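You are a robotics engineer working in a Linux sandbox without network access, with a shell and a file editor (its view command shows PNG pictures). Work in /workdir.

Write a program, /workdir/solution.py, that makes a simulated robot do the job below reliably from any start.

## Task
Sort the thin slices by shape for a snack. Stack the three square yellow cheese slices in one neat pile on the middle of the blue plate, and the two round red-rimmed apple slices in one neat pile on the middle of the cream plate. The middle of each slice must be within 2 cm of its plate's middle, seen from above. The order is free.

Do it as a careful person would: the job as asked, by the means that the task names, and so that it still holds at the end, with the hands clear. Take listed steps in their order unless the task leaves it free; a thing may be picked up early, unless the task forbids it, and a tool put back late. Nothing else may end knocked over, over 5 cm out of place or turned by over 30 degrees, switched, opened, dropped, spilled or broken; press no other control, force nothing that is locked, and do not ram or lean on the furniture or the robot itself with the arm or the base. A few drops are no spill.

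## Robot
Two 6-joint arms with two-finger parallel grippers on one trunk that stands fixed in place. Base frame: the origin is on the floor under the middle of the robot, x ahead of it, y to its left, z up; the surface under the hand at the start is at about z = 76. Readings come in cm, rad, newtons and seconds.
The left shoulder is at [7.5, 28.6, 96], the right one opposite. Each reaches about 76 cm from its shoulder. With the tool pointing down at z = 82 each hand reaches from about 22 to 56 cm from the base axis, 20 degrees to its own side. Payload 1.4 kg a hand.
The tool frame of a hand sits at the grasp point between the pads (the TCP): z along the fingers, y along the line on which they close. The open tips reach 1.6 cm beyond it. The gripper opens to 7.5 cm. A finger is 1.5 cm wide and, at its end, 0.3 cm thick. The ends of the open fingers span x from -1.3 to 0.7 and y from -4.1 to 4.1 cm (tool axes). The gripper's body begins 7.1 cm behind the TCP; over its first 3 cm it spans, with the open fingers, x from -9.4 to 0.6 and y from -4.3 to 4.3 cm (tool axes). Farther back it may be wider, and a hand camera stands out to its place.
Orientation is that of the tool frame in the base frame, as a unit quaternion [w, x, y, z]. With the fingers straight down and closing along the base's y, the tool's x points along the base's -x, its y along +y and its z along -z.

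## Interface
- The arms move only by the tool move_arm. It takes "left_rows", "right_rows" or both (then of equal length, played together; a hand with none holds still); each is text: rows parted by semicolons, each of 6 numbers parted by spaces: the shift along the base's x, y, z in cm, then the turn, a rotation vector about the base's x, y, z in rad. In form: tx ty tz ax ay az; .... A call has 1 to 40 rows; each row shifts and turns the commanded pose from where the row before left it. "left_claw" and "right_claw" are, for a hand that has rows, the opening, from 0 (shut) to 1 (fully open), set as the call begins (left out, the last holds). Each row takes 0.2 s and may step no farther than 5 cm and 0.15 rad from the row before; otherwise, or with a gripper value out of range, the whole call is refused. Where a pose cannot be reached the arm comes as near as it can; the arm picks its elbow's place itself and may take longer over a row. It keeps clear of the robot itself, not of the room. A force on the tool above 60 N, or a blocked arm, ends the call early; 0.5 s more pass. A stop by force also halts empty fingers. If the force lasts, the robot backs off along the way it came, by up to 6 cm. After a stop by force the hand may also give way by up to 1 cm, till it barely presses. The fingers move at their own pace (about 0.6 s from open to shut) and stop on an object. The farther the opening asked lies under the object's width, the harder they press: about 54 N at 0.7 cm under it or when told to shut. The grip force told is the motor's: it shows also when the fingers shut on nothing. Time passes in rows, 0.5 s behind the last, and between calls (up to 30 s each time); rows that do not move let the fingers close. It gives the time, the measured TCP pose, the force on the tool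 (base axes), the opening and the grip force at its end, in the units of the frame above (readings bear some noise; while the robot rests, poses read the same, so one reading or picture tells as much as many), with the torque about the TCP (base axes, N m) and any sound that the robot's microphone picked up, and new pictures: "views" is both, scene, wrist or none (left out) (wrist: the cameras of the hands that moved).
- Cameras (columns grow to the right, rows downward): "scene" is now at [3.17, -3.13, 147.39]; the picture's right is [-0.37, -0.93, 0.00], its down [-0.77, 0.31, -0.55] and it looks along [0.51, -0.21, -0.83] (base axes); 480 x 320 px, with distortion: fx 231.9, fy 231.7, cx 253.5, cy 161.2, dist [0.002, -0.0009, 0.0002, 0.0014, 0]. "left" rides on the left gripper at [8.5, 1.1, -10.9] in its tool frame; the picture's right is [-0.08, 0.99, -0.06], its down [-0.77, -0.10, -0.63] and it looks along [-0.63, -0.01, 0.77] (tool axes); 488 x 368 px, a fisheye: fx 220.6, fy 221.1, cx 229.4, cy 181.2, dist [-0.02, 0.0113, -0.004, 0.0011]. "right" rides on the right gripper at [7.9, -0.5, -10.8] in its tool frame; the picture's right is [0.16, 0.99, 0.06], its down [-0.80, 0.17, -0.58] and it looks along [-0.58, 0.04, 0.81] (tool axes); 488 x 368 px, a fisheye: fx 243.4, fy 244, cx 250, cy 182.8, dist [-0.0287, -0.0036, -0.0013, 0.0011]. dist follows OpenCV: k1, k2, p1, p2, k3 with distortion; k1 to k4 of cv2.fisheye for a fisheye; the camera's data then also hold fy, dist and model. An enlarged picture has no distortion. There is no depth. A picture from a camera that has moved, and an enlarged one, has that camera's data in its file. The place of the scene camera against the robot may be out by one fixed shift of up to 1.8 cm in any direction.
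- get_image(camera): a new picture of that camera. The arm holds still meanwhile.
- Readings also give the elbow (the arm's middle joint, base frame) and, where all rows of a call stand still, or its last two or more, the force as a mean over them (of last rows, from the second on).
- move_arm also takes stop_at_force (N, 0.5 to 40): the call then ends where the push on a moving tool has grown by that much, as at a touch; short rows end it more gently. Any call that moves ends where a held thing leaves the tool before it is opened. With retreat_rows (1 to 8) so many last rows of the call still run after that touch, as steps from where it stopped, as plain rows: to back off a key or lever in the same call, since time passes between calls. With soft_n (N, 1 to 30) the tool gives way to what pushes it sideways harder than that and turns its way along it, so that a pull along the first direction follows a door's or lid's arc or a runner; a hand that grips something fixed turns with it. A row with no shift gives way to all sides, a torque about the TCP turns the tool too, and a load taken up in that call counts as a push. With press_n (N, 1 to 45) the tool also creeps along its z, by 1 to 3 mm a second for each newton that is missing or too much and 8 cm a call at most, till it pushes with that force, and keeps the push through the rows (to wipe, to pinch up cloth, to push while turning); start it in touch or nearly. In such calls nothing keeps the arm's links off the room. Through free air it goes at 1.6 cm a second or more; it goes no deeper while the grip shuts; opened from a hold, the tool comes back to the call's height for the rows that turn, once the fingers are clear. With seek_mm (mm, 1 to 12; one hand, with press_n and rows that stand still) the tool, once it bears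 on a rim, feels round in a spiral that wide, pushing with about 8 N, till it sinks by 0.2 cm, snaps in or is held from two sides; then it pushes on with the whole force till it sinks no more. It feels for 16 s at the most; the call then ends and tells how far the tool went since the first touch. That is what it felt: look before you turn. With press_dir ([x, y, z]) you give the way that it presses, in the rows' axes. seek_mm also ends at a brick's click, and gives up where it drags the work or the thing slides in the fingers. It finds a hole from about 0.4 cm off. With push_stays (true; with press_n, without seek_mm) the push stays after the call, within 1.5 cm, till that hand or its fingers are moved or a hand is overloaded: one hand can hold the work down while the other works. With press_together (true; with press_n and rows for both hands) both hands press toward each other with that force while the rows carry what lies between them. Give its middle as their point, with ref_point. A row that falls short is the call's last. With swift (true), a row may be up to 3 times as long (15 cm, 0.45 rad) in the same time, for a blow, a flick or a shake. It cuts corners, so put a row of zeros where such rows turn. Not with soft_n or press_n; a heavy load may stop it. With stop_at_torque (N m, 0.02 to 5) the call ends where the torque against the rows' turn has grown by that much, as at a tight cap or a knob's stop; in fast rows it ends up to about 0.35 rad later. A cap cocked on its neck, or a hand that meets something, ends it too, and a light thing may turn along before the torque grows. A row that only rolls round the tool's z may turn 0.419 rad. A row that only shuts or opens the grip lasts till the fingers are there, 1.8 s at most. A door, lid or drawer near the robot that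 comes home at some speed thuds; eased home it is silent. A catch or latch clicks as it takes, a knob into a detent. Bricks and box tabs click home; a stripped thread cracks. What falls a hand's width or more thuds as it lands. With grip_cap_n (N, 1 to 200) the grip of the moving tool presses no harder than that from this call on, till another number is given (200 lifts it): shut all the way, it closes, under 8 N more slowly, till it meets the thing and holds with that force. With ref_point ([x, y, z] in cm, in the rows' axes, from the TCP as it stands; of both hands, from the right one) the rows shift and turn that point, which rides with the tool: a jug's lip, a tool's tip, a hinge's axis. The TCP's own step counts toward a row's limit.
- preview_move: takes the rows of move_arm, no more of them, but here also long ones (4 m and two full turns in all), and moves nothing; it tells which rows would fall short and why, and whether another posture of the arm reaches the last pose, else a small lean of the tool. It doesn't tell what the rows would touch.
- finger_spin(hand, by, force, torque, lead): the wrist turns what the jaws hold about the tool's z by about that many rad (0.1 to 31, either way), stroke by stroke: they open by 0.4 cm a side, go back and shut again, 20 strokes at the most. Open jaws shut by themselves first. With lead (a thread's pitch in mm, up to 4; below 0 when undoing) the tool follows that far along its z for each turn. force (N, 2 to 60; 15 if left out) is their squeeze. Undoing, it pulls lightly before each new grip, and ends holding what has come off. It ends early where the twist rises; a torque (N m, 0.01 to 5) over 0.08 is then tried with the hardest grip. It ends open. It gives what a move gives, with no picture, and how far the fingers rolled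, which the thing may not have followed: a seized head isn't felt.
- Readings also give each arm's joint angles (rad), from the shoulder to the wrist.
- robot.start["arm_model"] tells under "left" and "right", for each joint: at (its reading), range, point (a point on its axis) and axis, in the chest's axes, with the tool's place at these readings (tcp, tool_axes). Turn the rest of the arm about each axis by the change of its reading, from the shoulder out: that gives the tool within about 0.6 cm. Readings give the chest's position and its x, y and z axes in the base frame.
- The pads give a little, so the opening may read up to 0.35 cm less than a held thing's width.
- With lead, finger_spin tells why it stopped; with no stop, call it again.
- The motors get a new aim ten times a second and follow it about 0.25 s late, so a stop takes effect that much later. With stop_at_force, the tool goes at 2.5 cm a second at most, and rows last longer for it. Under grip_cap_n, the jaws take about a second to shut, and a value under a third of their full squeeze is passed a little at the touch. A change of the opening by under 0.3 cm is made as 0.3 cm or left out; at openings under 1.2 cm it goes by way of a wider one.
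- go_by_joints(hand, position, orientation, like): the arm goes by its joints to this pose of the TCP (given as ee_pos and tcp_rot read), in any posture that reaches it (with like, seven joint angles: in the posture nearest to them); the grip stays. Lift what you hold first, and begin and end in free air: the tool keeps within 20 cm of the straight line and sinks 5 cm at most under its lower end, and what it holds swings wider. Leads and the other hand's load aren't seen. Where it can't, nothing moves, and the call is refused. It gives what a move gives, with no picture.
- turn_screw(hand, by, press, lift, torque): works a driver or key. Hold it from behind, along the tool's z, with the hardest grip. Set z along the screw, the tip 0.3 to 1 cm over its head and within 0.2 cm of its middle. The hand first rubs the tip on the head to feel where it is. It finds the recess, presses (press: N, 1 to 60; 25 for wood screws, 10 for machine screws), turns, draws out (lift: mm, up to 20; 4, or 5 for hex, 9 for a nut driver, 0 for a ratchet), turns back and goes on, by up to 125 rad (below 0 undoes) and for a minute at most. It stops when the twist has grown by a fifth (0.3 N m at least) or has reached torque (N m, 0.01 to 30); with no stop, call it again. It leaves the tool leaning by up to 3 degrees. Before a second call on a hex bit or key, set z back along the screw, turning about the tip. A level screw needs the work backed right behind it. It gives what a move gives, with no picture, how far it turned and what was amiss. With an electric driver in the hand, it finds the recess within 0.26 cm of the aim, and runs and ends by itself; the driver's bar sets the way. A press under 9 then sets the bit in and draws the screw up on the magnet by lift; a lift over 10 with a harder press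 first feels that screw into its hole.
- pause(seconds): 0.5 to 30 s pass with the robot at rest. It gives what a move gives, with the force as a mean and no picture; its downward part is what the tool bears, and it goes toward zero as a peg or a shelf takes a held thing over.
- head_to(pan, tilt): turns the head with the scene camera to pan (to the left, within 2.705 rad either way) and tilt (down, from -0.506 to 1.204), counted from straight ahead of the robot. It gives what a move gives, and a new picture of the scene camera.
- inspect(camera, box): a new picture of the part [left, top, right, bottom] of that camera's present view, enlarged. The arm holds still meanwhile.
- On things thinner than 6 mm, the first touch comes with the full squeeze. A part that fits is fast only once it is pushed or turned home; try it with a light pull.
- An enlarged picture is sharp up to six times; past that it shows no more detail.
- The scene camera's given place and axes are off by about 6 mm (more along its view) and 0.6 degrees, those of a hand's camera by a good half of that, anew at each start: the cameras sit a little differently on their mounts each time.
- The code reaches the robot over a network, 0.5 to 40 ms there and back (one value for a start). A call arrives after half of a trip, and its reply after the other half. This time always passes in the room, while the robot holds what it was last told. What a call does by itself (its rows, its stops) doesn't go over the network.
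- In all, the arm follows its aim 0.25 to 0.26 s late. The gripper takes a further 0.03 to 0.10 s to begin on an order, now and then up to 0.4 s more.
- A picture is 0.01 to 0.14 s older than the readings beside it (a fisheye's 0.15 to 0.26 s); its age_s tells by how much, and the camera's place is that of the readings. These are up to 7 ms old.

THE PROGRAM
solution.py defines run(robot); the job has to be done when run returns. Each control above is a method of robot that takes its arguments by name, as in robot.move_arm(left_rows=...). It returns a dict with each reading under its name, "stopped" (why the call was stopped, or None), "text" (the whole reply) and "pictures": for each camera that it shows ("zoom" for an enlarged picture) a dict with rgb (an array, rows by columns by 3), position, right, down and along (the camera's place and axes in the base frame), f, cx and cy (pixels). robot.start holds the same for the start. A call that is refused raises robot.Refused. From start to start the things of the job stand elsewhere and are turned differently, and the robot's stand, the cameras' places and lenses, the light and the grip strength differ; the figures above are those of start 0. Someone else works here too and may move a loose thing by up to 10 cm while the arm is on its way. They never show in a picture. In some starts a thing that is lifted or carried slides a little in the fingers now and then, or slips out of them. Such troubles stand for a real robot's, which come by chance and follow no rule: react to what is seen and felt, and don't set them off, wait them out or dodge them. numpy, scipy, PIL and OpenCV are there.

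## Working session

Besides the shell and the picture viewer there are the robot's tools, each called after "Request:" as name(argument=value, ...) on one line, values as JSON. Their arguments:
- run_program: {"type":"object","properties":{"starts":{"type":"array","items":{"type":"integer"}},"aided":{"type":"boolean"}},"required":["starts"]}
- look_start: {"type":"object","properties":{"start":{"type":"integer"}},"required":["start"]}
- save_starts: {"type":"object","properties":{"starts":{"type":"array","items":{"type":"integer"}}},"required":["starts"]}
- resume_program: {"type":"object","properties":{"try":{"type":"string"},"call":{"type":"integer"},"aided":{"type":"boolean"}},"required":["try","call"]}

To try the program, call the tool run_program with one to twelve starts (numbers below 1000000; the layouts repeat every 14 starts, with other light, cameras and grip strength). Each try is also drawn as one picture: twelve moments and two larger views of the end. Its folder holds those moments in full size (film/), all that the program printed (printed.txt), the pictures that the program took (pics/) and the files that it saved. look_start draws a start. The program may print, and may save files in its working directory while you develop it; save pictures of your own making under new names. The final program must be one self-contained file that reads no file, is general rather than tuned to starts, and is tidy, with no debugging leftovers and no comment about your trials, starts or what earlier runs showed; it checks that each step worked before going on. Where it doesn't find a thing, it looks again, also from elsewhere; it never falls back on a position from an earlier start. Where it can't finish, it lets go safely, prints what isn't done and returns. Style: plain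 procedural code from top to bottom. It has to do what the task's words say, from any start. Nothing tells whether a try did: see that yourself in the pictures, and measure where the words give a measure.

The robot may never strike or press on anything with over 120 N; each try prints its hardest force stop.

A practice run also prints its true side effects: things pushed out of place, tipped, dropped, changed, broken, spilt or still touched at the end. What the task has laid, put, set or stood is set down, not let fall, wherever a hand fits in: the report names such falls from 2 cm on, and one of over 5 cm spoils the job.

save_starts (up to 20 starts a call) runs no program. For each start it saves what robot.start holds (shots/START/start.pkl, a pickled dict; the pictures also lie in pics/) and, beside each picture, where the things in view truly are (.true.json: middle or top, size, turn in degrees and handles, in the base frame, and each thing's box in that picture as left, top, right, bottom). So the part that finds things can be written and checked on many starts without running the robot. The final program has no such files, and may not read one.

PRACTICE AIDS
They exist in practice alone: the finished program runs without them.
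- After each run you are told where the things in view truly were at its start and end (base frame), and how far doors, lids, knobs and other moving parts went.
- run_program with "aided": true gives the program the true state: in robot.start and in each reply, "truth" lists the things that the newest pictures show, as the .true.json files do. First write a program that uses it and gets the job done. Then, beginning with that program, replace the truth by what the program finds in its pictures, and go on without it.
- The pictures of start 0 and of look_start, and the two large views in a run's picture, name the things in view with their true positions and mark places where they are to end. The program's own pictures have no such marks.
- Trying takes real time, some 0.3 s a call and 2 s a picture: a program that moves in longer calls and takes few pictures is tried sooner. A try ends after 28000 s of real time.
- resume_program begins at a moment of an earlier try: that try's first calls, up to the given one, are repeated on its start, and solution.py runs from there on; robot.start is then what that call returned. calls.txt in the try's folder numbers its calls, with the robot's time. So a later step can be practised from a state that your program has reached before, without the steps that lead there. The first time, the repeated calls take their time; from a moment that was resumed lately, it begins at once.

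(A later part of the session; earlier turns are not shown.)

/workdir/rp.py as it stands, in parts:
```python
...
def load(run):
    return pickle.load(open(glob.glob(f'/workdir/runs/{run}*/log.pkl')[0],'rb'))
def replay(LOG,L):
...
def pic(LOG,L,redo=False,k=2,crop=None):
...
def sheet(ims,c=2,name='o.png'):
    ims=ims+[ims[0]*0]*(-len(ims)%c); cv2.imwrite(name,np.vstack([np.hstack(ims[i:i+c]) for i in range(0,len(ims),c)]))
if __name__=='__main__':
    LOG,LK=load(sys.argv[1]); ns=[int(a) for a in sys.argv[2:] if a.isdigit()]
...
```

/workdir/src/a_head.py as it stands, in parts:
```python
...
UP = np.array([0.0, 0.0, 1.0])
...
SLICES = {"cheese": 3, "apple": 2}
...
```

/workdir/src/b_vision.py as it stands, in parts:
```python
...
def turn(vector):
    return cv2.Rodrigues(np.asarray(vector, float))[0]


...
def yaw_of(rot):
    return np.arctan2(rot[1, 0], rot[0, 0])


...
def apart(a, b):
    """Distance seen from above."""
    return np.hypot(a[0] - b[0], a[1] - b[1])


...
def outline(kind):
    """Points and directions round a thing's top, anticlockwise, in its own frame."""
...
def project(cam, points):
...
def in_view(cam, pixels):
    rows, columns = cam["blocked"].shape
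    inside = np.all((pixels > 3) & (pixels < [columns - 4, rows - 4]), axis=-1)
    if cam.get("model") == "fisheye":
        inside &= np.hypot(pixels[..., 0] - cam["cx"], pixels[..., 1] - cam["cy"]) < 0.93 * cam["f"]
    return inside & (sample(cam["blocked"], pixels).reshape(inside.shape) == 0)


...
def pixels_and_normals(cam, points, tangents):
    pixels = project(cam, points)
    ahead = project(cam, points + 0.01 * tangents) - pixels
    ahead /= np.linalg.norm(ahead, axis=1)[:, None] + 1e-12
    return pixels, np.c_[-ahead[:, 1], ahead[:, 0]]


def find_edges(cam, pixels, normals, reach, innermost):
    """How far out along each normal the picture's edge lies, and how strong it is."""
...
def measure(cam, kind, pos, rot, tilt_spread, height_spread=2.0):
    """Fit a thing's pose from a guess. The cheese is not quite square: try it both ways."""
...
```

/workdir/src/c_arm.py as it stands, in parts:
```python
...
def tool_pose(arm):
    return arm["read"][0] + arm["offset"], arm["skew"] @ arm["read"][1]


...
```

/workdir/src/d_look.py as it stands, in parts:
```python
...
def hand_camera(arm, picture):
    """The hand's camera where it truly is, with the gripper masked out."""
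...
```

```bash
cd /workdir; for s in 1 2 3 4; do echo "start $s"; grep -E "^(GRIP|CONTACT|CRASH)|  !!" runs/010_start$s/printed.txt | cut -c1-150; done
```

```text
start 1
CONTACT 23 cheese left pitch 15 [0.41 0.35] [0.41 0.34]
GRIP cheese 5.8 mode 0 dz 0.15 1.9s -0.05 3.2N | 0.8s -0.05 3.5N | 0.7s -0.05 3.5N
GRIP cheese 5.8 mode 1 dz 0.15 1.9s -0.09 8.5N | 0.8s -0.09 9.0N | 0.7s -0.09 8.7N
GRIP cheese 5.8 mode 2 dz 0.15 1.1s -0.16 24.3N | 0.7s -0.16 24.3N | 0.8s -0.16 24.9N
GRIP cheese 5.8 mode 3 dz 0.20 1.9s 0.00 5.5N | 0.7s 0.00 6.2N | 0.8s 0.00 5.1N
CONTACT 67 apple left pitch 5 [0.25 0.23] [0.36 0.33]
GRIP apple 6.4 mode 0 dz 0.77 5.3s -6.40 8.7N | 0.7s -6.40 9.0N | 0.7s -6.40 8.8N
GRIP apple 6.4 mode 1 dz 0.79 1.5s -0.44 0.0N | 0.7s -0.44 0.0N | 0.7s -0.44 0.1N
GRIP apple 6.4 mode 2 dz 0.78 1.0s -0.35 0.1N | 0.7s -0.35 0.0N | 0.7s -0.35 0.1N
GRIP apple 6.4 mode 3 dz 0.78 5.2s -6.40 0.1N | 0.7s -6.40 0.0N | 0.7s -6.40 0.0N
CONTACT 124 blue left pitch 15 [0.51 0.53] [0.96 0.97]
   !! 131 move_arm None time_s: 170.1 | left_ee_pos: [22.78, 2.07, 82.16] | left_tcp_rot: [0.105, 0.757, 0.643, -0.044] | left_ft_force: [-1.4, 2.9, 2
   !! 140 move_arm None time_s: 189.9 | left_ee_pos: [25.03, 44.64, 97.81] | left_tcp_rot: [0.049, -0.142, 0.988, -0.031] | left_ft_force: [-2.9, -2.9
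CONTACT 164 cream right pitch 5 [0.7  0.74] [1.15 1.19]
CONTACT 181 cheese right pitch 15 [0.5 0.5] [0.5 0.5]
GRIP cheese 5.2 mode 0 dz 0.34 2.3s -0.03 3.2N | 0.8s -0.03 3.1N | 0.7s -0.03 3.2N
GRIP cheese 5.2 mode 1 dz 0.34 2.3s -0.06 4.7N | 0.8s -0.06 4.9N | 0.7s -0.06 4.7N
GRIP cheese 5.2 mode 2 dz 0.34 1.1s -0.16 24.7N | 0.8s -0.16 24.4N | 0.7s -0.16 23.9N
GRIP cheese 5.2 mode 3 dz 0.34 2.3s -0.03 3.2N | 0.7s -0.03 2.7N | 0.8s -0.03 3.1N
start 2
CONTACT 21 cheese left pitch 20 [0.23 0.31] [0.23 0.31]
GRIP cheese 5.2 mode 0 dz 0.16 2.9s -0.09 7.4N | 0.7s -0.09 7.1N | 0.7s -0.09 7.6N
GRIP cheese 5.2 mode 1 dz 0.16 2.1s -0.06 3.1N | 0.7s -0.06 2.9N | 0.8s -0.06 3.0N
GRIP cheese 5.2 mode 2 dz 0.16 0.9s -0.13 14.6N | 0.8s -0.13 14.4N | 0.7s -0.13 14.3N
GRIP cheese 5.2 mode 3 dz 0.16 2.4s -0.06 4.3N | 0.7s -0.06 4.3N | 0.7s -0.06 4.5N
CONTACT 57 apple left pitch 20 [0.23 0.25] [0.25 0.27]
GRIP apple 6.4 mode 0 dz 0.29 1.7s -0.41 4.8N | 0.7s -0.41 4.1N | 0.8s -0.41 4.8N
GRIP apple 6.4 mode 1 dz 0.29 1.8s -0.41 4.4N | 0.7s -0.41 3.8N | 0.7s -0.41 4.5N
   !! 70 move_arm stopped in row 1 (left hand): the held thing left the tool; the commanded pose is now the measured one time_s: 90.9 | left_ee_pos: [
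GRIP apple 6.4 mode 2 dz 0.28 1.5s -0.37 0.1N | 0.7s -0.37 0.0N | 0.7s -0.37 0.1N
GRIP apple 6.4 mode 3 dz 0.27 2.1s -0.70 8.2N | 1.3s -0.70 6.8N | 0.8s -0.70 6.7N
CONTACT 96 blue left pitch 25 [0.61 0.58] [1.09 1.06]
CONTACT 116 apple right pitch 20 [0.22 0.27] [0.22 0.27]
GRIP apple 6.4 mode 0 dz 0.27 1.6s -0.33 4.0N | 0.7s -0.33 4.0N | 0.7s -0.33 3.7N
GRIP apple 6.4 mode 1 dz 0.27 1.5s -0.33 3.6N | 0.7s -0.33 3.6N | 0.8s -0.33 3.9N
   !! 128 move_arm stopped in row 1 (right hand): the held thing left the tool; the commanded pose is now the measured one time_s: 172.2 | left_ee_pos
GRIP apple 6.4 mode 2 dz 0.27 1.6s -0.37 5.4N | 0.8s -0.37 4.7N | 0.7s -0.37 4.8N
GRIP apple 6.4 mode 3 dz 0.27 1.6s -0.30 3.6N | 0.7s -0.30 4.4N | 0.8s -0.30 4.2N
CONTACT 160 cream right pitch 20 [0.63 0.63] [1.08 1.08]
CONTACT 180 cheese right pitch 10 [0.51 0.54] [0.51 0.54]
GRIP cheese 5.2 mode 0 dz 0.40 2.3s -0.09 6.6N | 0.8s -0.09 6.7N | 0.7s -0.09 7.0N
GRIP cheese 5.2 mode 1 dz 0.52 2.1s -0.06 2.5N | 1.2s -0.09 6.5N | 0.8s -0.09 6.1N
GRIP cheese 5.2 mode 2 dz 0.52 1.0s -0.17 16.7N | 0.7s -0.17 17.5N | 0.7s -0.17 17.6N
GRIP cheese 5.2 mode 3 dz 0.52 2.3s -0.06 2.9N | 0.7s -0.06 3.3N | 0.8s -0.06 3.2N
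start 3
CONTACT 20 cheese left pitch 15 [0.24 0.21] [0.25 0.22]
GRIP cheese 5.8 mode 0 dz 0.32 1.7s -0.05 3.2N | 0.7s -0.05 3.1N | 0.7s -0.05 3.5N
GRIP cheese 5.8 mode 1 dz 0.36 1.9s -0.09 8.3N | 0.7s -0.09 9.0N | 0.7s -0.09 8.4N
GRIP cheese 5.8 mode 2 dz 0.36 1.6s -0.16 18.4N | 0.7s -0.16 18.3N | 0.7s -0.16 18.4N
GRIP cheese 5.8 mode 3 dz 0.36 1.7s -0.05 3.2N | 0.7s -0.05 2.9N | 0.7s -0.05 3.2N
CONTACT 57 blue left pitch 25 [0.63 0.6 ] [1.08 1.05]
CONTACT 94 cheese left pitch 20 [0.3  0.23] [0.26 0.19]
GRIP cheese 5.8 mode 0 dz 0.24 1.9s -0.09 8.9N | 0.7s -0.09 8.4N | 0.7s -0.09 8.3N
GRIP cheese 5.8 mode 1 dz 0.24 2.0s -0.05 3.0N | 0.7s -0.05 3.4N | 0.7s -0.05 3.2N
GRIP cheese 5.8 mode 2 dz 0.24 1.1s -0.16 17.9N | 0.7s -0.16 18.7N | 0.7s -0.16 18.6N
GRIP cheese 5.8 mode 3 dz 0.24 1.9s -0.03 2.8N | 0.8s -0.03 2.8N | 0.7s -0.03 2.9N
CONTACT 138 apple right pitch 20 [0.23 0.26] [0.2  0.23]
GRIP apple 6.4 mode 0 dz 0.29 1.7s -0.39 4.8N | 0.7s -0.39 4.9N | 0.7s -0.39 4.9N
   !! 147 move_arm stopped in row 1 (right hand): the held thing left the tool; the commanded pose is now the measured one time_s: 189.8 | left_ee_pos
GRIP apple 6.4 mode 1 dz 0.34 1.8s -0.49 9.2N | 1.5s -0.44 0.1N | 0.7s -0.44 0.1N
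GRIP apple 6.4 mode 2 dz 0.34 0.9s -0.34 0.1N | 0.7s -0.34 0.0N | 0.7s -0.34 0.1N
GRIP apple 6.4 mode 3 dz 0.34 1.9s -0.79 3.2N | 0.7s -0.79 3.3N | 0.7s -0.79 3.6N
CONTACT 177 cream right pitch 25 [0.54 0.68] [0.95 1.1 ]
CONTACT 197 cheese right pitch 5 [0.36 0.43] [0.51 0.58]
GRIP cheese 5.2 mode 0 dz 0.16 2.4s -0.03 4.0N | 0.7s -0.03 3.4N | 0.7s -0.03 3.7N
GRIP cheese 5.2 mode 1 dz 0.16 2.1s -0.03 5.0N | 0.7s -0.03 4.8N | 0.7s -0.03 4.1N
GRIP cheese 5.2 mode 2 dz 0.17 0.9s -0.13 20.0N | 0.8s -0.13 20.4N | 0.7s -0.13 19.3N
GRIP cheese 5.2 mode 3 dz 0.17 2.1s -0.03 5.1N | 0.7s -0.03 5.1N | 0.7s -0.03 4.9N
start 4
CONTACT 18 cheese left pitch 10 [0.5  0.56] [0.5  0.56]
GRIP cheese 5.2 mode 0 dz 0.30 2.8s -0.08 6.9N | 0.8s -0.08 7.2N | 0.7s -0.08 7.0N
GRIP cheese 5.2 mode 1 dz 0.30 2.3s -0.03 2.7N | 0.8s -0.03 2.9N | 0.7s -0.03 3.1N
GRIP cheese 5.2 mode 2 dz 0.30 0.9s -0.13 15.2N | 0.8s -0.13 14.5N | 0.7s -0.13 14.6N
GRIP cheese 5.2 mode 3 dz 0.30 2.3s -0.05 4.6N | 0.8s -0.05 4.0N | 0.7s -0.05 4.5N
CONTACT 61 blue left pitch 10 [0.51 0.5 ] [0.96 0.95]
CONTACT 81 apple left pitch 30 [0.31 0.2 ] [0.31 0.2 ]
GRIP apple 6.4 mode 0 dz 0.23 1.6s -0.26 4.0N | 0.7s -0.26 4.5N | 0.8s -0.26 4.5N
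GRIP apple 6.4 mode 1 dz 0.23 1.4s -0.26 4.1N | 0.7s -0.26 4.9N | 0.8s -0.26 4.5N
GRIP apple 6.4 mode 2 dz 0.22 1.2s -0.31 6.6N | 0.7s -0.31 5.8N | 0.8s -0.31 5.6N
GRIP apple 6.4 mode 3 dz 0.24 1.4s -0.28 10.8N | 0.7s -0.36 7.3N | 0.8s -0.36 7.1N
CONTACT 129 cheese left pitch 5 [0.1  0.15] [0.1  0.15]
GRIP cheese 5.2 mode 0 dz 0.15 2.3s -0.03 3.2N | 0.8s -0.03 3.5N | 0.7s -0.03 3.6N
GRIP cheese 5.2 mode 1 dz 0.15 2.3s -0.03 4.2N | 0.8s -0.03 4.9N | 0.7s -0.03 4.5N
GRIP cheese 5.2 mode 2 dz 0.15 0.9s -0.13 19.4N | 0.8s -0.13 19.1N | 0.7s -0.13 19.0N
GRIP cheese 5.2 mode 3 dz 0.15 2.3s -0.03 4.7N | 0.8s -0.03 4.1N | 0.7s -0.03 4.5N
CONTACT 171 cream right pitch 15 [0.68 0.64] [1.11 1.07]
CONTACT 195 apple right pitch 30 [0.15 0.17] [0.16 0.18]
GRIP apple 6.4 mode 0 dz 0.38 1.6s -0.30 3.6N | 0.7s -0.30 3.5N | 0.8s -0.30 3.5N
GRIP apple 6.4 mode 1 dz 0.36 1.4s -0.31 3.6N | 0.7s -0.31 3.9N | 0.8s -0.31 4.0N
   !! 208 move_arm stopped in row 1 (right hand): the held thing left the tool; the commanded pose is now the measured one time_s: 267.4 | left_ee_pos
GRIP apple 6.4 mode 2 dz 0.34 1.6s -0.38 5.7N | 0.7s -0.38 5.4N | 0.8s -0.38 5.7N
GRIP apple 6.4 mode 3 dz 0.34 1.6s -0.31 3.6N | 0.7s -0.31 3.6N | 0.8s -0.31 3.4N
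CONTACT 234 cheese right pitch 20 [0.46 0.46] [0.45 0.44]
GRIP cheese 5.2 mode 0 dz 0.29 2.4s -0.08 6.9N | 0.7s -0.08 7.1N | 0.8s -0.08 6.8N
GRIP cheese 5.2 mode 1 dz 0.29 2.2s -0.03 2.9N | 0.7s -0.03 3.1N | 0.8s -0.03 3.5N
GRIP cheese 5.2 mode 2 dz 0.29 1.0s -0.13 15.0N | 0.7s -0.13 14.3N | 0.8s -0.13 14.8N
GRIP cheese 5.2 mode 3 dz 0.29 2.2s -0.05 3.8N | 0.7s -0.05 4.5N | 0.8s -0.05 4.0N
```

```bash
cd /workdir; python -c "
from rp import *
LOG,LK=load('010_start3')
for n in ('preview_move','head_to','inspect'):
    for i,(m,k,o) in enumerate(LOG):
        if m==n: print(n,list(o.keys()),o.get('time_s'),LOG[i-1][2].get('time_s')); break
LOG0,_=load('009')
for i,(m,k,o) in enumerate(LOG0):
    if m=='preview_move': print(o); break
for i in range(138,160): 
    m,k,o=LOG[i]; print(i,{a:b for a,b in k.items() if 'rows' not in a},o['time_s'],o['right_width'],o['right_finger_force'],o['right_ft_force'],o['right_ee_pos'])
LOG1,LK1=load('010_start1'); print(LOG1[131][2]['text'][-500:]); print(LOG1[140][2]['text'][-500:])
sheet([pic(LOG,L,False,2) for L in LK if L['n'] in (138,182,190)]+[pic(LOG1,L,False,2) for L in LK1 if L['n'] in (67,)])
"; grep -A12 "==  apple left" runs/010_start1/printed.txt | cut -c1-260
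```

```text
head_to ['stopped', 'text', 'time_s', 'left_ee_pos', 'left_tcp_rot', 'left_ft_force', 'left_moment', 'left_width', 'left_finger_force', 'left_joint angles', 'left_elbow', 'right_ee_pos', 'right_tcp_rot', 'right_ft_force', 'right_moment', 'right_width', 'right_finger_force', 'right_joint angles', 'right_elbow', 'chest position', 'chest axes', 'head pan, tilt', 'truth', 'pictures'] 9.2 8.0
inspect ['stopped', 'text', '2.28 times; it has an f, cx and cy of its own', 'truth', 'pictures'] None 9.2
{'stopped': None, 'text': 'every row is in reach', 'every row is in reach': '', 'truth': [{'name': 'raclette cheese slice', 'centre': [34.4, 11.4, 76.4], 'size': [5.8, 5.2, 0.8], 'yaw': 109.0, 'tilt': 0, 'foot_top_z': [76.0, 76.8]}, {'name': 'side plate', 'centre': [49.6, 6.2, 77.1], 'size': [19.0, 19.0, 2.2], 'yaw': -176.0, 'tilt': 0, 'foot_top_z': [76.0, 78.1]}, {'name': 'raclette cheese slice', 'centre': [33.8, -5.4, 76.4], 'size': [5.8, 5.2, 0.8], 'yaw': 169.0, 'tilt': 0, 'foot_top_z': [76.0, 76.8]}, {'name': 'raclette cheese slice', 'centre': [34.3, -24.7, 76.4], 'size': [5.8, 5.2, 0.8], 'yaw': 157.0, 'tilt': 0, 'foot_top_z': [76.0, 76.8]}, {'name': 'apple slice', 'centre': [25.6, -3.1, 76.4], 'size': [6.4, 6.4, 0.9], 'yaw': -177.0, 'tilt': 0, 'foot_top_z': [76.0, 76.9]}, {'name': 'side plate', 'centre': [50.5, -18.6, 77.1], 'size': [19.0, 19.0, 2.2], 'yaw': 178.0, 'tilt': 0, 'foot_top_z': [76.0, 78.1]}, {'name': 'apple slice', 'centre': [34.0, -16.2, 76.4], 'size': [6.4, 6.4, 0.9], 'yaw': 165.0, 'tilt': 0, 'foot_top_z': [76.0, 76.9]}], 'pictures': {}}
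138 {'views': 'wrist'} 178.4 7.49 0.1 [-0.5, 0.0, 7.3] [30.56, -5.41, 77.85]
139 {} 180.7 7.5 0.0 [0.5, -0.4, -2.5] [30.54, -5.53, 77.96]
140 {} 181.6 7.5 0.1 [0.7, 1.2, -2.3] [30.55, -5.56, 77.97]
141 {} 182.5 7.5 0.1 [-0.1, 0.3, -2.1] [30.53, -5.53, 78.0]
142 {'grip_cap_n': 5, 'right_claw': 0} 184.2 6.01 4.8 [2.0, 2.6, -0.1] [30.57, -5.42, 78.14]
143 {} 184.9 6.01 4.9 [2.2, 1.5, 0.1] [30.57, -5.42, 78.14]
144 {} 185.6 6.01 4.9 [2.0, 2.3, -0.2] [30.57, -5.42, 78.14]
145 {'right_claw': 1} 186.5 7.5 0.0 [-0.5, -0.7, 0.7] [30.67, -5.35, 78.24]
146 {'grip_cap_n': 5, 'right_claw': 0.7933333333333333} 188.3 5.91 9.2 [-3.5, -2.9, -1.0] [30.62, -5.4, 78.21]
147 {} 189.8 5.96 0.1 [0.1, 0.3, -0.5] [30.54, -5.38, 78.19]
148 {} 190.5 5.96 0.1 [-0.4, -0.3, -0.1] [30.54, -5.38, 78.19]
149 {'right_claw': 1} 191.4 7.46 0.0 [-1.0, -0.5, 0.3] [30.52, -5.36, 78.19]
150 {'grip_cap_n': 200, 'right_claw': 0.8066666666666668} 192.3 6.06 0.1 [-0.9, -0.4, -0.3] [30.54, -5.38, 78.19]
151 {} 193.0 6.06 0.0 [-0.7, 0.1, -0.3] [30.54, -5.38, 78.19]
152 {} 193.7 6.06 0.1 [0.0, 0.9, -0.3] [30.54, -5.38, 78.19]
153 {'right_claw': 1} 194.7 7.46 0.0 [-0.3, -0.4, -0.4] [30.52, -5.36, 78.19]
154 {'grip_cap_n': 3, 'right_claw': 0} 196.6 5.61 3.2 [-0.9, 0.2, -0.5] [30.54, -5.38, 78.19]
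155 {} 197.3 5.61 3.3 [-0.1, 1.1, -0.8] [30.54, -5.38, 78.19]
156 {} 198.0 5.61 3.6 [0.0, 0.2, -0.4] [30.54, -5.38, 78.19]
157 {'right_claw': 1} 198.9 7.5 0.0 [-0.5, -0.3, 0.0] [30.53, -5.36, 78.19]
158 {} 200.4 7.5 0.1 [-0.5, -0.2, -3.0] [30.47, -5.45, 79.1]
159 {} 201.3 7.5 0.0 [3.3, 3.6, -1.6] [30.7, -5.19, 79.77]
 and 0.0 rad)
right_ee_pos: [24.85, -44.76, 98.04]
right_tcp_rot: [0.0, 0.15, 0.989, -0.002]
right_ft_force: [-1.7, 1.6, -0.7]
right_moment: [-0.01, 0.03, -0.06]
right_width: 7.5
right_finger_force: 0.0
right_joint angles: [-0.606, 0.033, 0.0, 1.791, 1.318, 1.576, -0.305]
right_elbow: [8.38, -31.63, 122.4]
left joints allow a turn about the tool's z of: [0.0, -2.793]
chest position: [-0.01, 0.0, 96.0]
chest axes: [[1.0, 0.0, 0.0], [0.0, 1.0, 0.0], [0.0, 0.0, 1.0]]
head pan, tilt: [-0.002, 1.098]
ment: [0.0, 0.03, -0.03]
right_width: 7.5
right_finger_force: 0.1
right_joint angles: [0.906, 0.278, 0.0, 2.269, 0.19, 1.874, 0.581]
right_elbow: [11.72, -22.71, 121.4]
right hand out of reach, approached as far as the arm can: row 4 (row 4: the arm would meet the robot's body; short by 1.3 cm and 0.0 rad)
right joints allow a turn about the tool's z of: [0.0, -1.92]
chest position: [-0.01, 0.0, 96.0]
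chest axes: [[1.0, 0.0, 0.0], [0.0, 1.0, 0.0], [0.0, 0.0, 1.0]]
head pan, tilt: [-0.002, 1.098]
==  apple left [-45.   5.]
 look 45 60s l tip [23.83 17.8   7.13] hd -44 pt 5 off -75.47 skew [2.62 4.7 ] w 7.50 
       ap(23.8,15.1,0.87 y0 t0 s1.00 v1.0 r21) ch(31.5,22.4,0.83 y98 t0 s1.00 v1.0 r22)
 look 48 64s l tip [23.32 15.67  1.7 ] hd -45 pt 4 off -75.38 skew [3.54 4.34] w 7.50 
       ch(31.5,22.3,0.85 y98 t0 s1.00 v1.0 r18) ap(23.8,15.0,0.86 y0 t0 s1.00 v1.0 r15)
 look 52 69s l tip [23.47 15.4   0.73] hd -45 pt 5 off -75.31 skew [3.8  4.64] w 7.50 
       ch(32.0,22.4,0.67 y99 t0 s0.95 v1.0 r18) ap(23.9,15.2,1.02 y0 t0 s0.94 v1.0 r14)
  touch 0.31/1.7 0.25/2.7 0.13/2.4 0.13/2.8 0.00/1.2 0.00/1.2 0.00/1.3 0.00/1.5 0.00/2.2 0.00/1.6 0.00/1.6 0.00/2.0 0.00/1.5 0.00/1.5
 look 67 83s l tip [23.71 15.17  0.34] hd -45 pt 5 off -75.35 skew [3.97 4.59] w 7.50 
       ap(23.9,15.1,1.00 y0 t0 s0.94 v1.0 r14) ch(31.9,22.4,0.68 y99 t0 s0.92 v1.0 r17)
CONTACT 67 apple left pitch 5 [0.25 0.23] [0.36 0.33]
GRIP apple 6.4 mode 0 dz 0.77 5.3s -6.40 8.7N | 0.7s -6.40 9.0N | 0.7s -6.40 8.8N
GRIP apple 6.4 mode 1 dz 0.79 1.5s -0.44 0.0N | 0.7s -0.44 0.0N | 0.7s -0.44 0.1N
```

View /workdir/o.png

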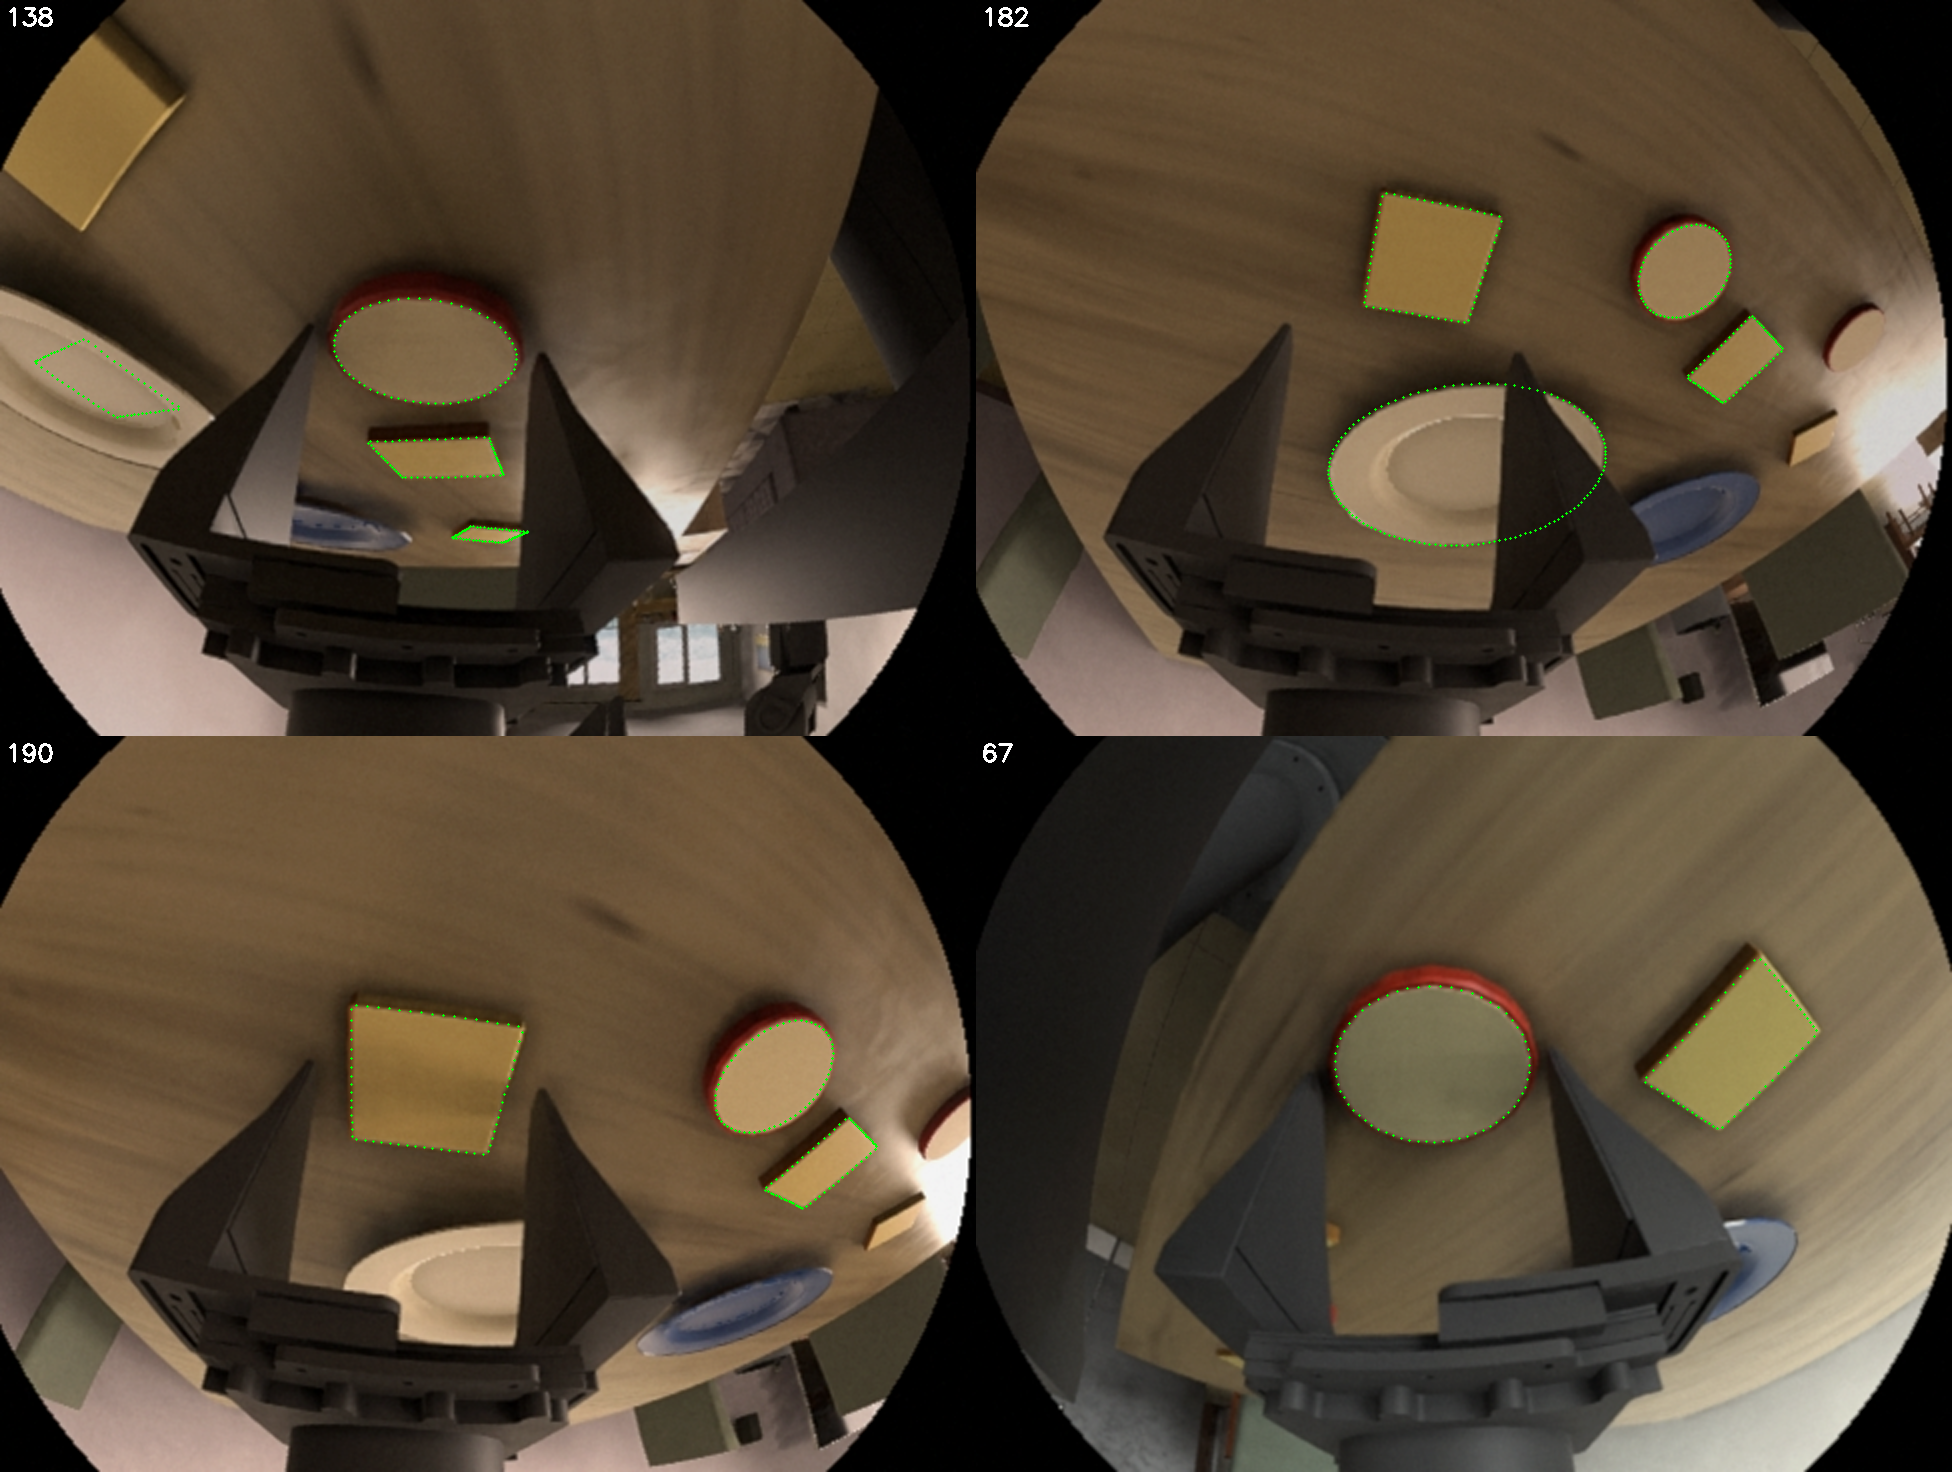

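```bash
cd /workdir; cat > t6.py <<'EOF'
from rp import *
import re
C=[]
for run in sorted(glob.glob('runs/010_*')):
    LOG,LK=pickle.load(open(run+'/log.pkl','rb'))
    for l in open(run+'/printed.txt'):
        if l.startswith('CONTACT'):
            w=l.split(); n=int(w[1]); L=[L for L in LK if L['n']==n][0]
            C.append((run,w[2],float(re.search(r'\[ ?([-\d.]+)',l).group(1)),LOG,L))
if __name__=='__main__':
    ims=[]
    for run,k,b,LOG,L in sorted([c for c in C if c[1]=='cheese'],key=lambda c:c[2])[:9]:
        arm=L['after']; cam=hand_camera(arm,LOG[L['n']][2]['pictures'][arm['hand']])
        t=min(L['out'],key=lambda t:apart(t['pos'],tool_pose(arm)[0])); x,y=project(cam,t['pos']).astype(int)
        im=pic(LOG,L,False,5,(x-65,y-55,x+65,y+50)); cv2.putText(im,'%s %.2f'%(run[-6:],b),(200,25),0,.8,(255,255,255),2); ims.append(im)
    sheet(ims,3)
EOF
python t6.py
```

```text
(no output)
```

View /workdir/o.png

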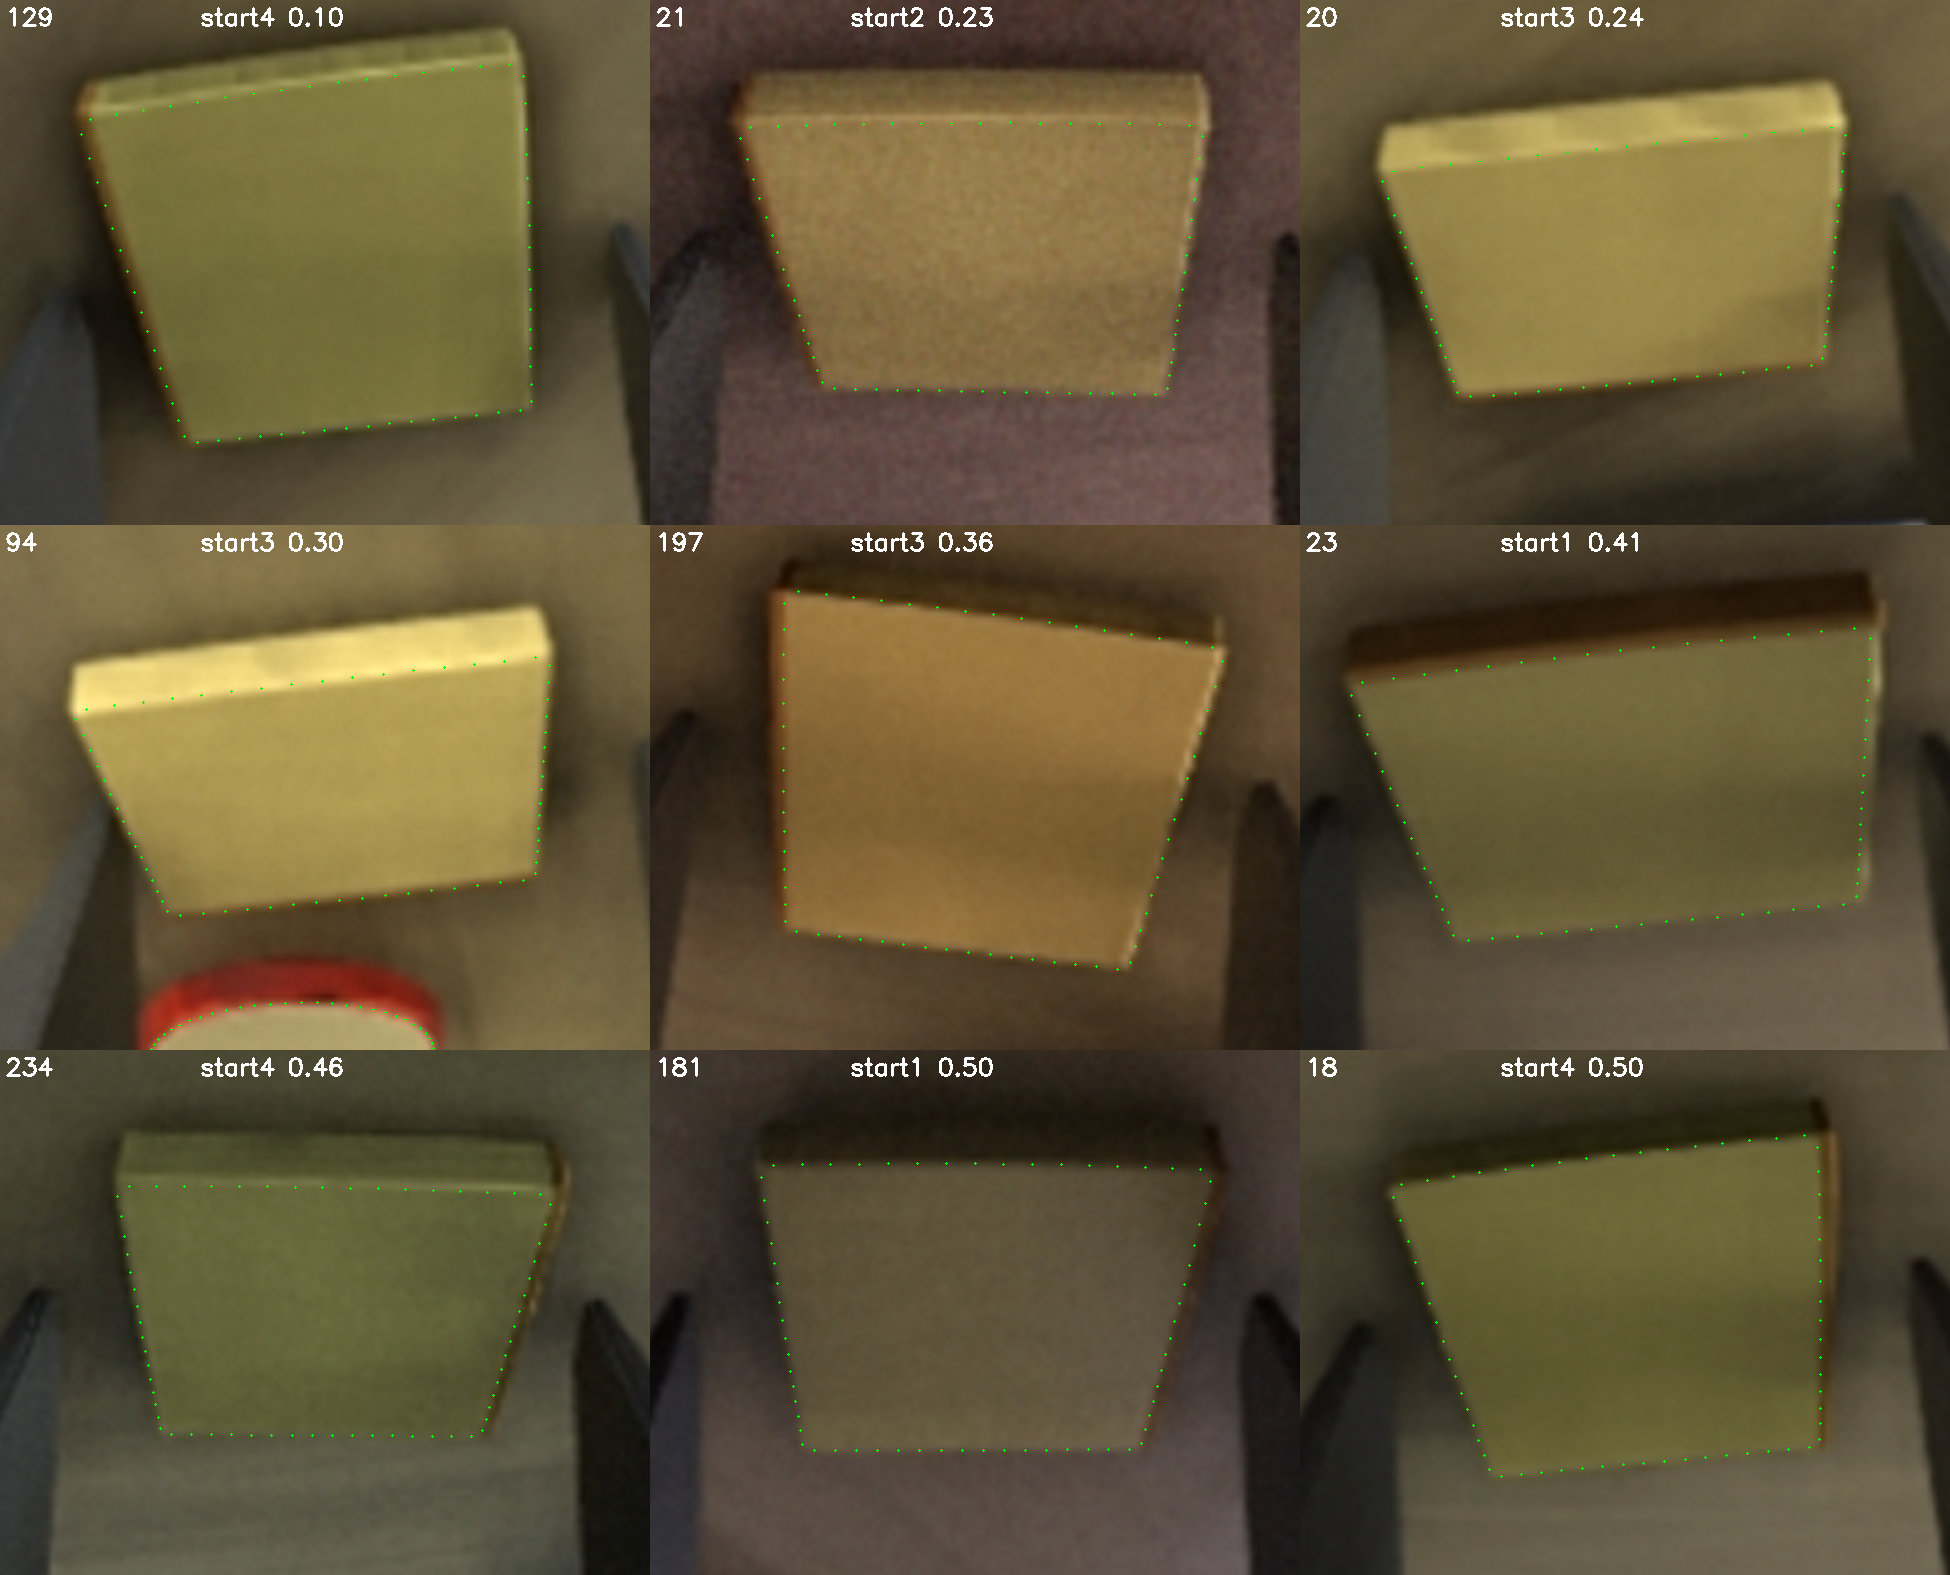

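```bash
cd /workdir; cat > t7.py <<'EOF'
from rp import *
from scipy.optimize import least_squares
from scipy.sparse import lil_matrix
D=[]
for run in sorted(glob.glob('runs/010_*'))+glob.glob('runs/009_*'):
    LOG,LK=pickle.load(open(run+'/log.pkl','rb'))
    for L in LK[:40]:
        r=LOG[L['n']][2]; arm=L['after']
        if arm['held']: continue
        tr=[t for t in r['truth']]
        if not tr: continue
        z=min(t['foot_top_z'][0] for t in tr)
        cam=hand_camera(arm,r['pictures'][arm['hand']]); E=[]
        for t in L['out']:
            if not t['fresh'] or t['seen']<.6 or t['support']<.8 or t['range']>36: continue
            nm={'cheese':'cheese','apple':'apple'}.get(t['kind'],'plate')
            g=[x for x in tr if nm in x['name'] and apart(x['centre'],t['pos'])<4]
            if not g: continue
            g=g[0]; pos=np.array([*g['centre'][:2],0 if g['foot_top_z'][0]-z<.2 else .45])
            f=measure(cam,t['kind'],t['pos'],t['rot'],.08)
            if f['support']<.8: continue
            P,T=outline(t['kind']); px,n=pixels_and_normals(cam,f['pos']+P@f['rot'].T,T@f['rot'].T)
            off,st=find_edges(cam,px,n,max(2,.15*cam['f']/f['range']),t['kind'] in SLICES); ok=in_view(cam,px)&(st>2.5)
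            yaw=yaw_of(f['rot'])
            if t['kind']=='cheese':
                d=(np.radians(g['yaw'])-yaw+np.pi/2)%np.pi-np.pi/2
                if abs(d)>.3: continue
                yaw+=d
            R=turn(yaw*UP); E.append((t['kind'],pos,(P@R.T)[ok],(np.cross(T,UP)@R.T)[ok],(px+off[:,None]*n)[ok],n[ok]))
        if len(E)>=3 or (len(E)==2 and any(e[1][2]>0 for e in E)): D.append(({k:cam[k] for k in cam if k not in('rgb','image','blocked')},E,run[-6:],L['n']))
print(len(D),sum(any(e[0] not in SLICES for e in d[1]) for d in D))
def res1(g,y,cam,E):
    c=dict(cam,position=cam['position']+y[:3],axes=turn(y[3:])@cam['axes']); out=[]
    for k,pos,P,O,e,n in E:
        if k=='cheese': Q=pos+P+g[0]*O+.8*UP
        elif k=='apple': Q=pos+P+g[1]*O+.9*UP
        else:
            v=c['position']-pos-P; v/=np.linalg.norm(v,axis=1)[:,None]; facing=(v*O).sum(1)
            Q=pos+P+g[2]*O+np.outer(g[3]+g[4]*facing,UP)
        out.append(((project(c,Q)-e)*n).sum(1))
    return np.concatenate(out)
def solve(g,Y):
    tot=0
    for i,(cam,E,_,_) in enumerate(D):
        o=least_squares(lambda y:res1(g,y,cam,E),Y[i],loss='cauchy',f_scale=.7); Y[i]=o.x; tot+=o.cost
    return tot
Y=np.zeros((len(D),6)); g=np.array([0,0,0,2.15,0.])
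for i,(cam,E,_,_) in enumerate(D): Y[i]=least_squares(lambda y:res1(g,y,cam,E),Y[i]).x
print(solve(g,Y))
for it in range(4):
    H=np.zeros((5,5)); b=np.zeros(5)
    for i,(cam,E,_,_) in enumerate(D):
        x=np.r_[g,Y[i]]; f=lambda x:res1(x[:5],x[5:],cam,E); r=f(x); J=np.stack([(f(x+1e-4*e)-r)/1e-4 for e in np.eye(11)],1); w=1/(1+(r/.7)**2)
        A=J.T*w@J; B=J.T@(w*r); K=A[:5,5:]@np.linalg.inv(A[5:,5:]); H+=A[:5,:5]-K@A[5:,:5]; b+=B[:5]-K@B[5:]
    g=g-np.linalg.solve(H,b); print(np.round(g,3).tolist(),solve(g,Y),np.round(np.sqrt(np.diag(np.linalg.inv(H))),3).tolist())
EOF
python t7.py
```

```text
30 15
615.4662187822697
[-0.017, -0.016, -0.047, 1.929, 0.002] 508.800047773461 [0.003, 0.003, 0.008, 0.024, 0.022]
[-0.024, -0.021, -0.061, 1.86, 0.0] 495.48414804919184 [0.003, 0.003, 0.007, 0.021, 0.02]
[-0.028, -0.023, -0.065, 1.84, -0.005] 493.5466926818542 [0.003, 0.003, 0.007, 0.021, 0.02]
[-0.029, -0.024, -0.066, 1.833, -0.008] 493.1624208559513 [0.003, 0.003, 0.007, 0.021, 0.02]
```

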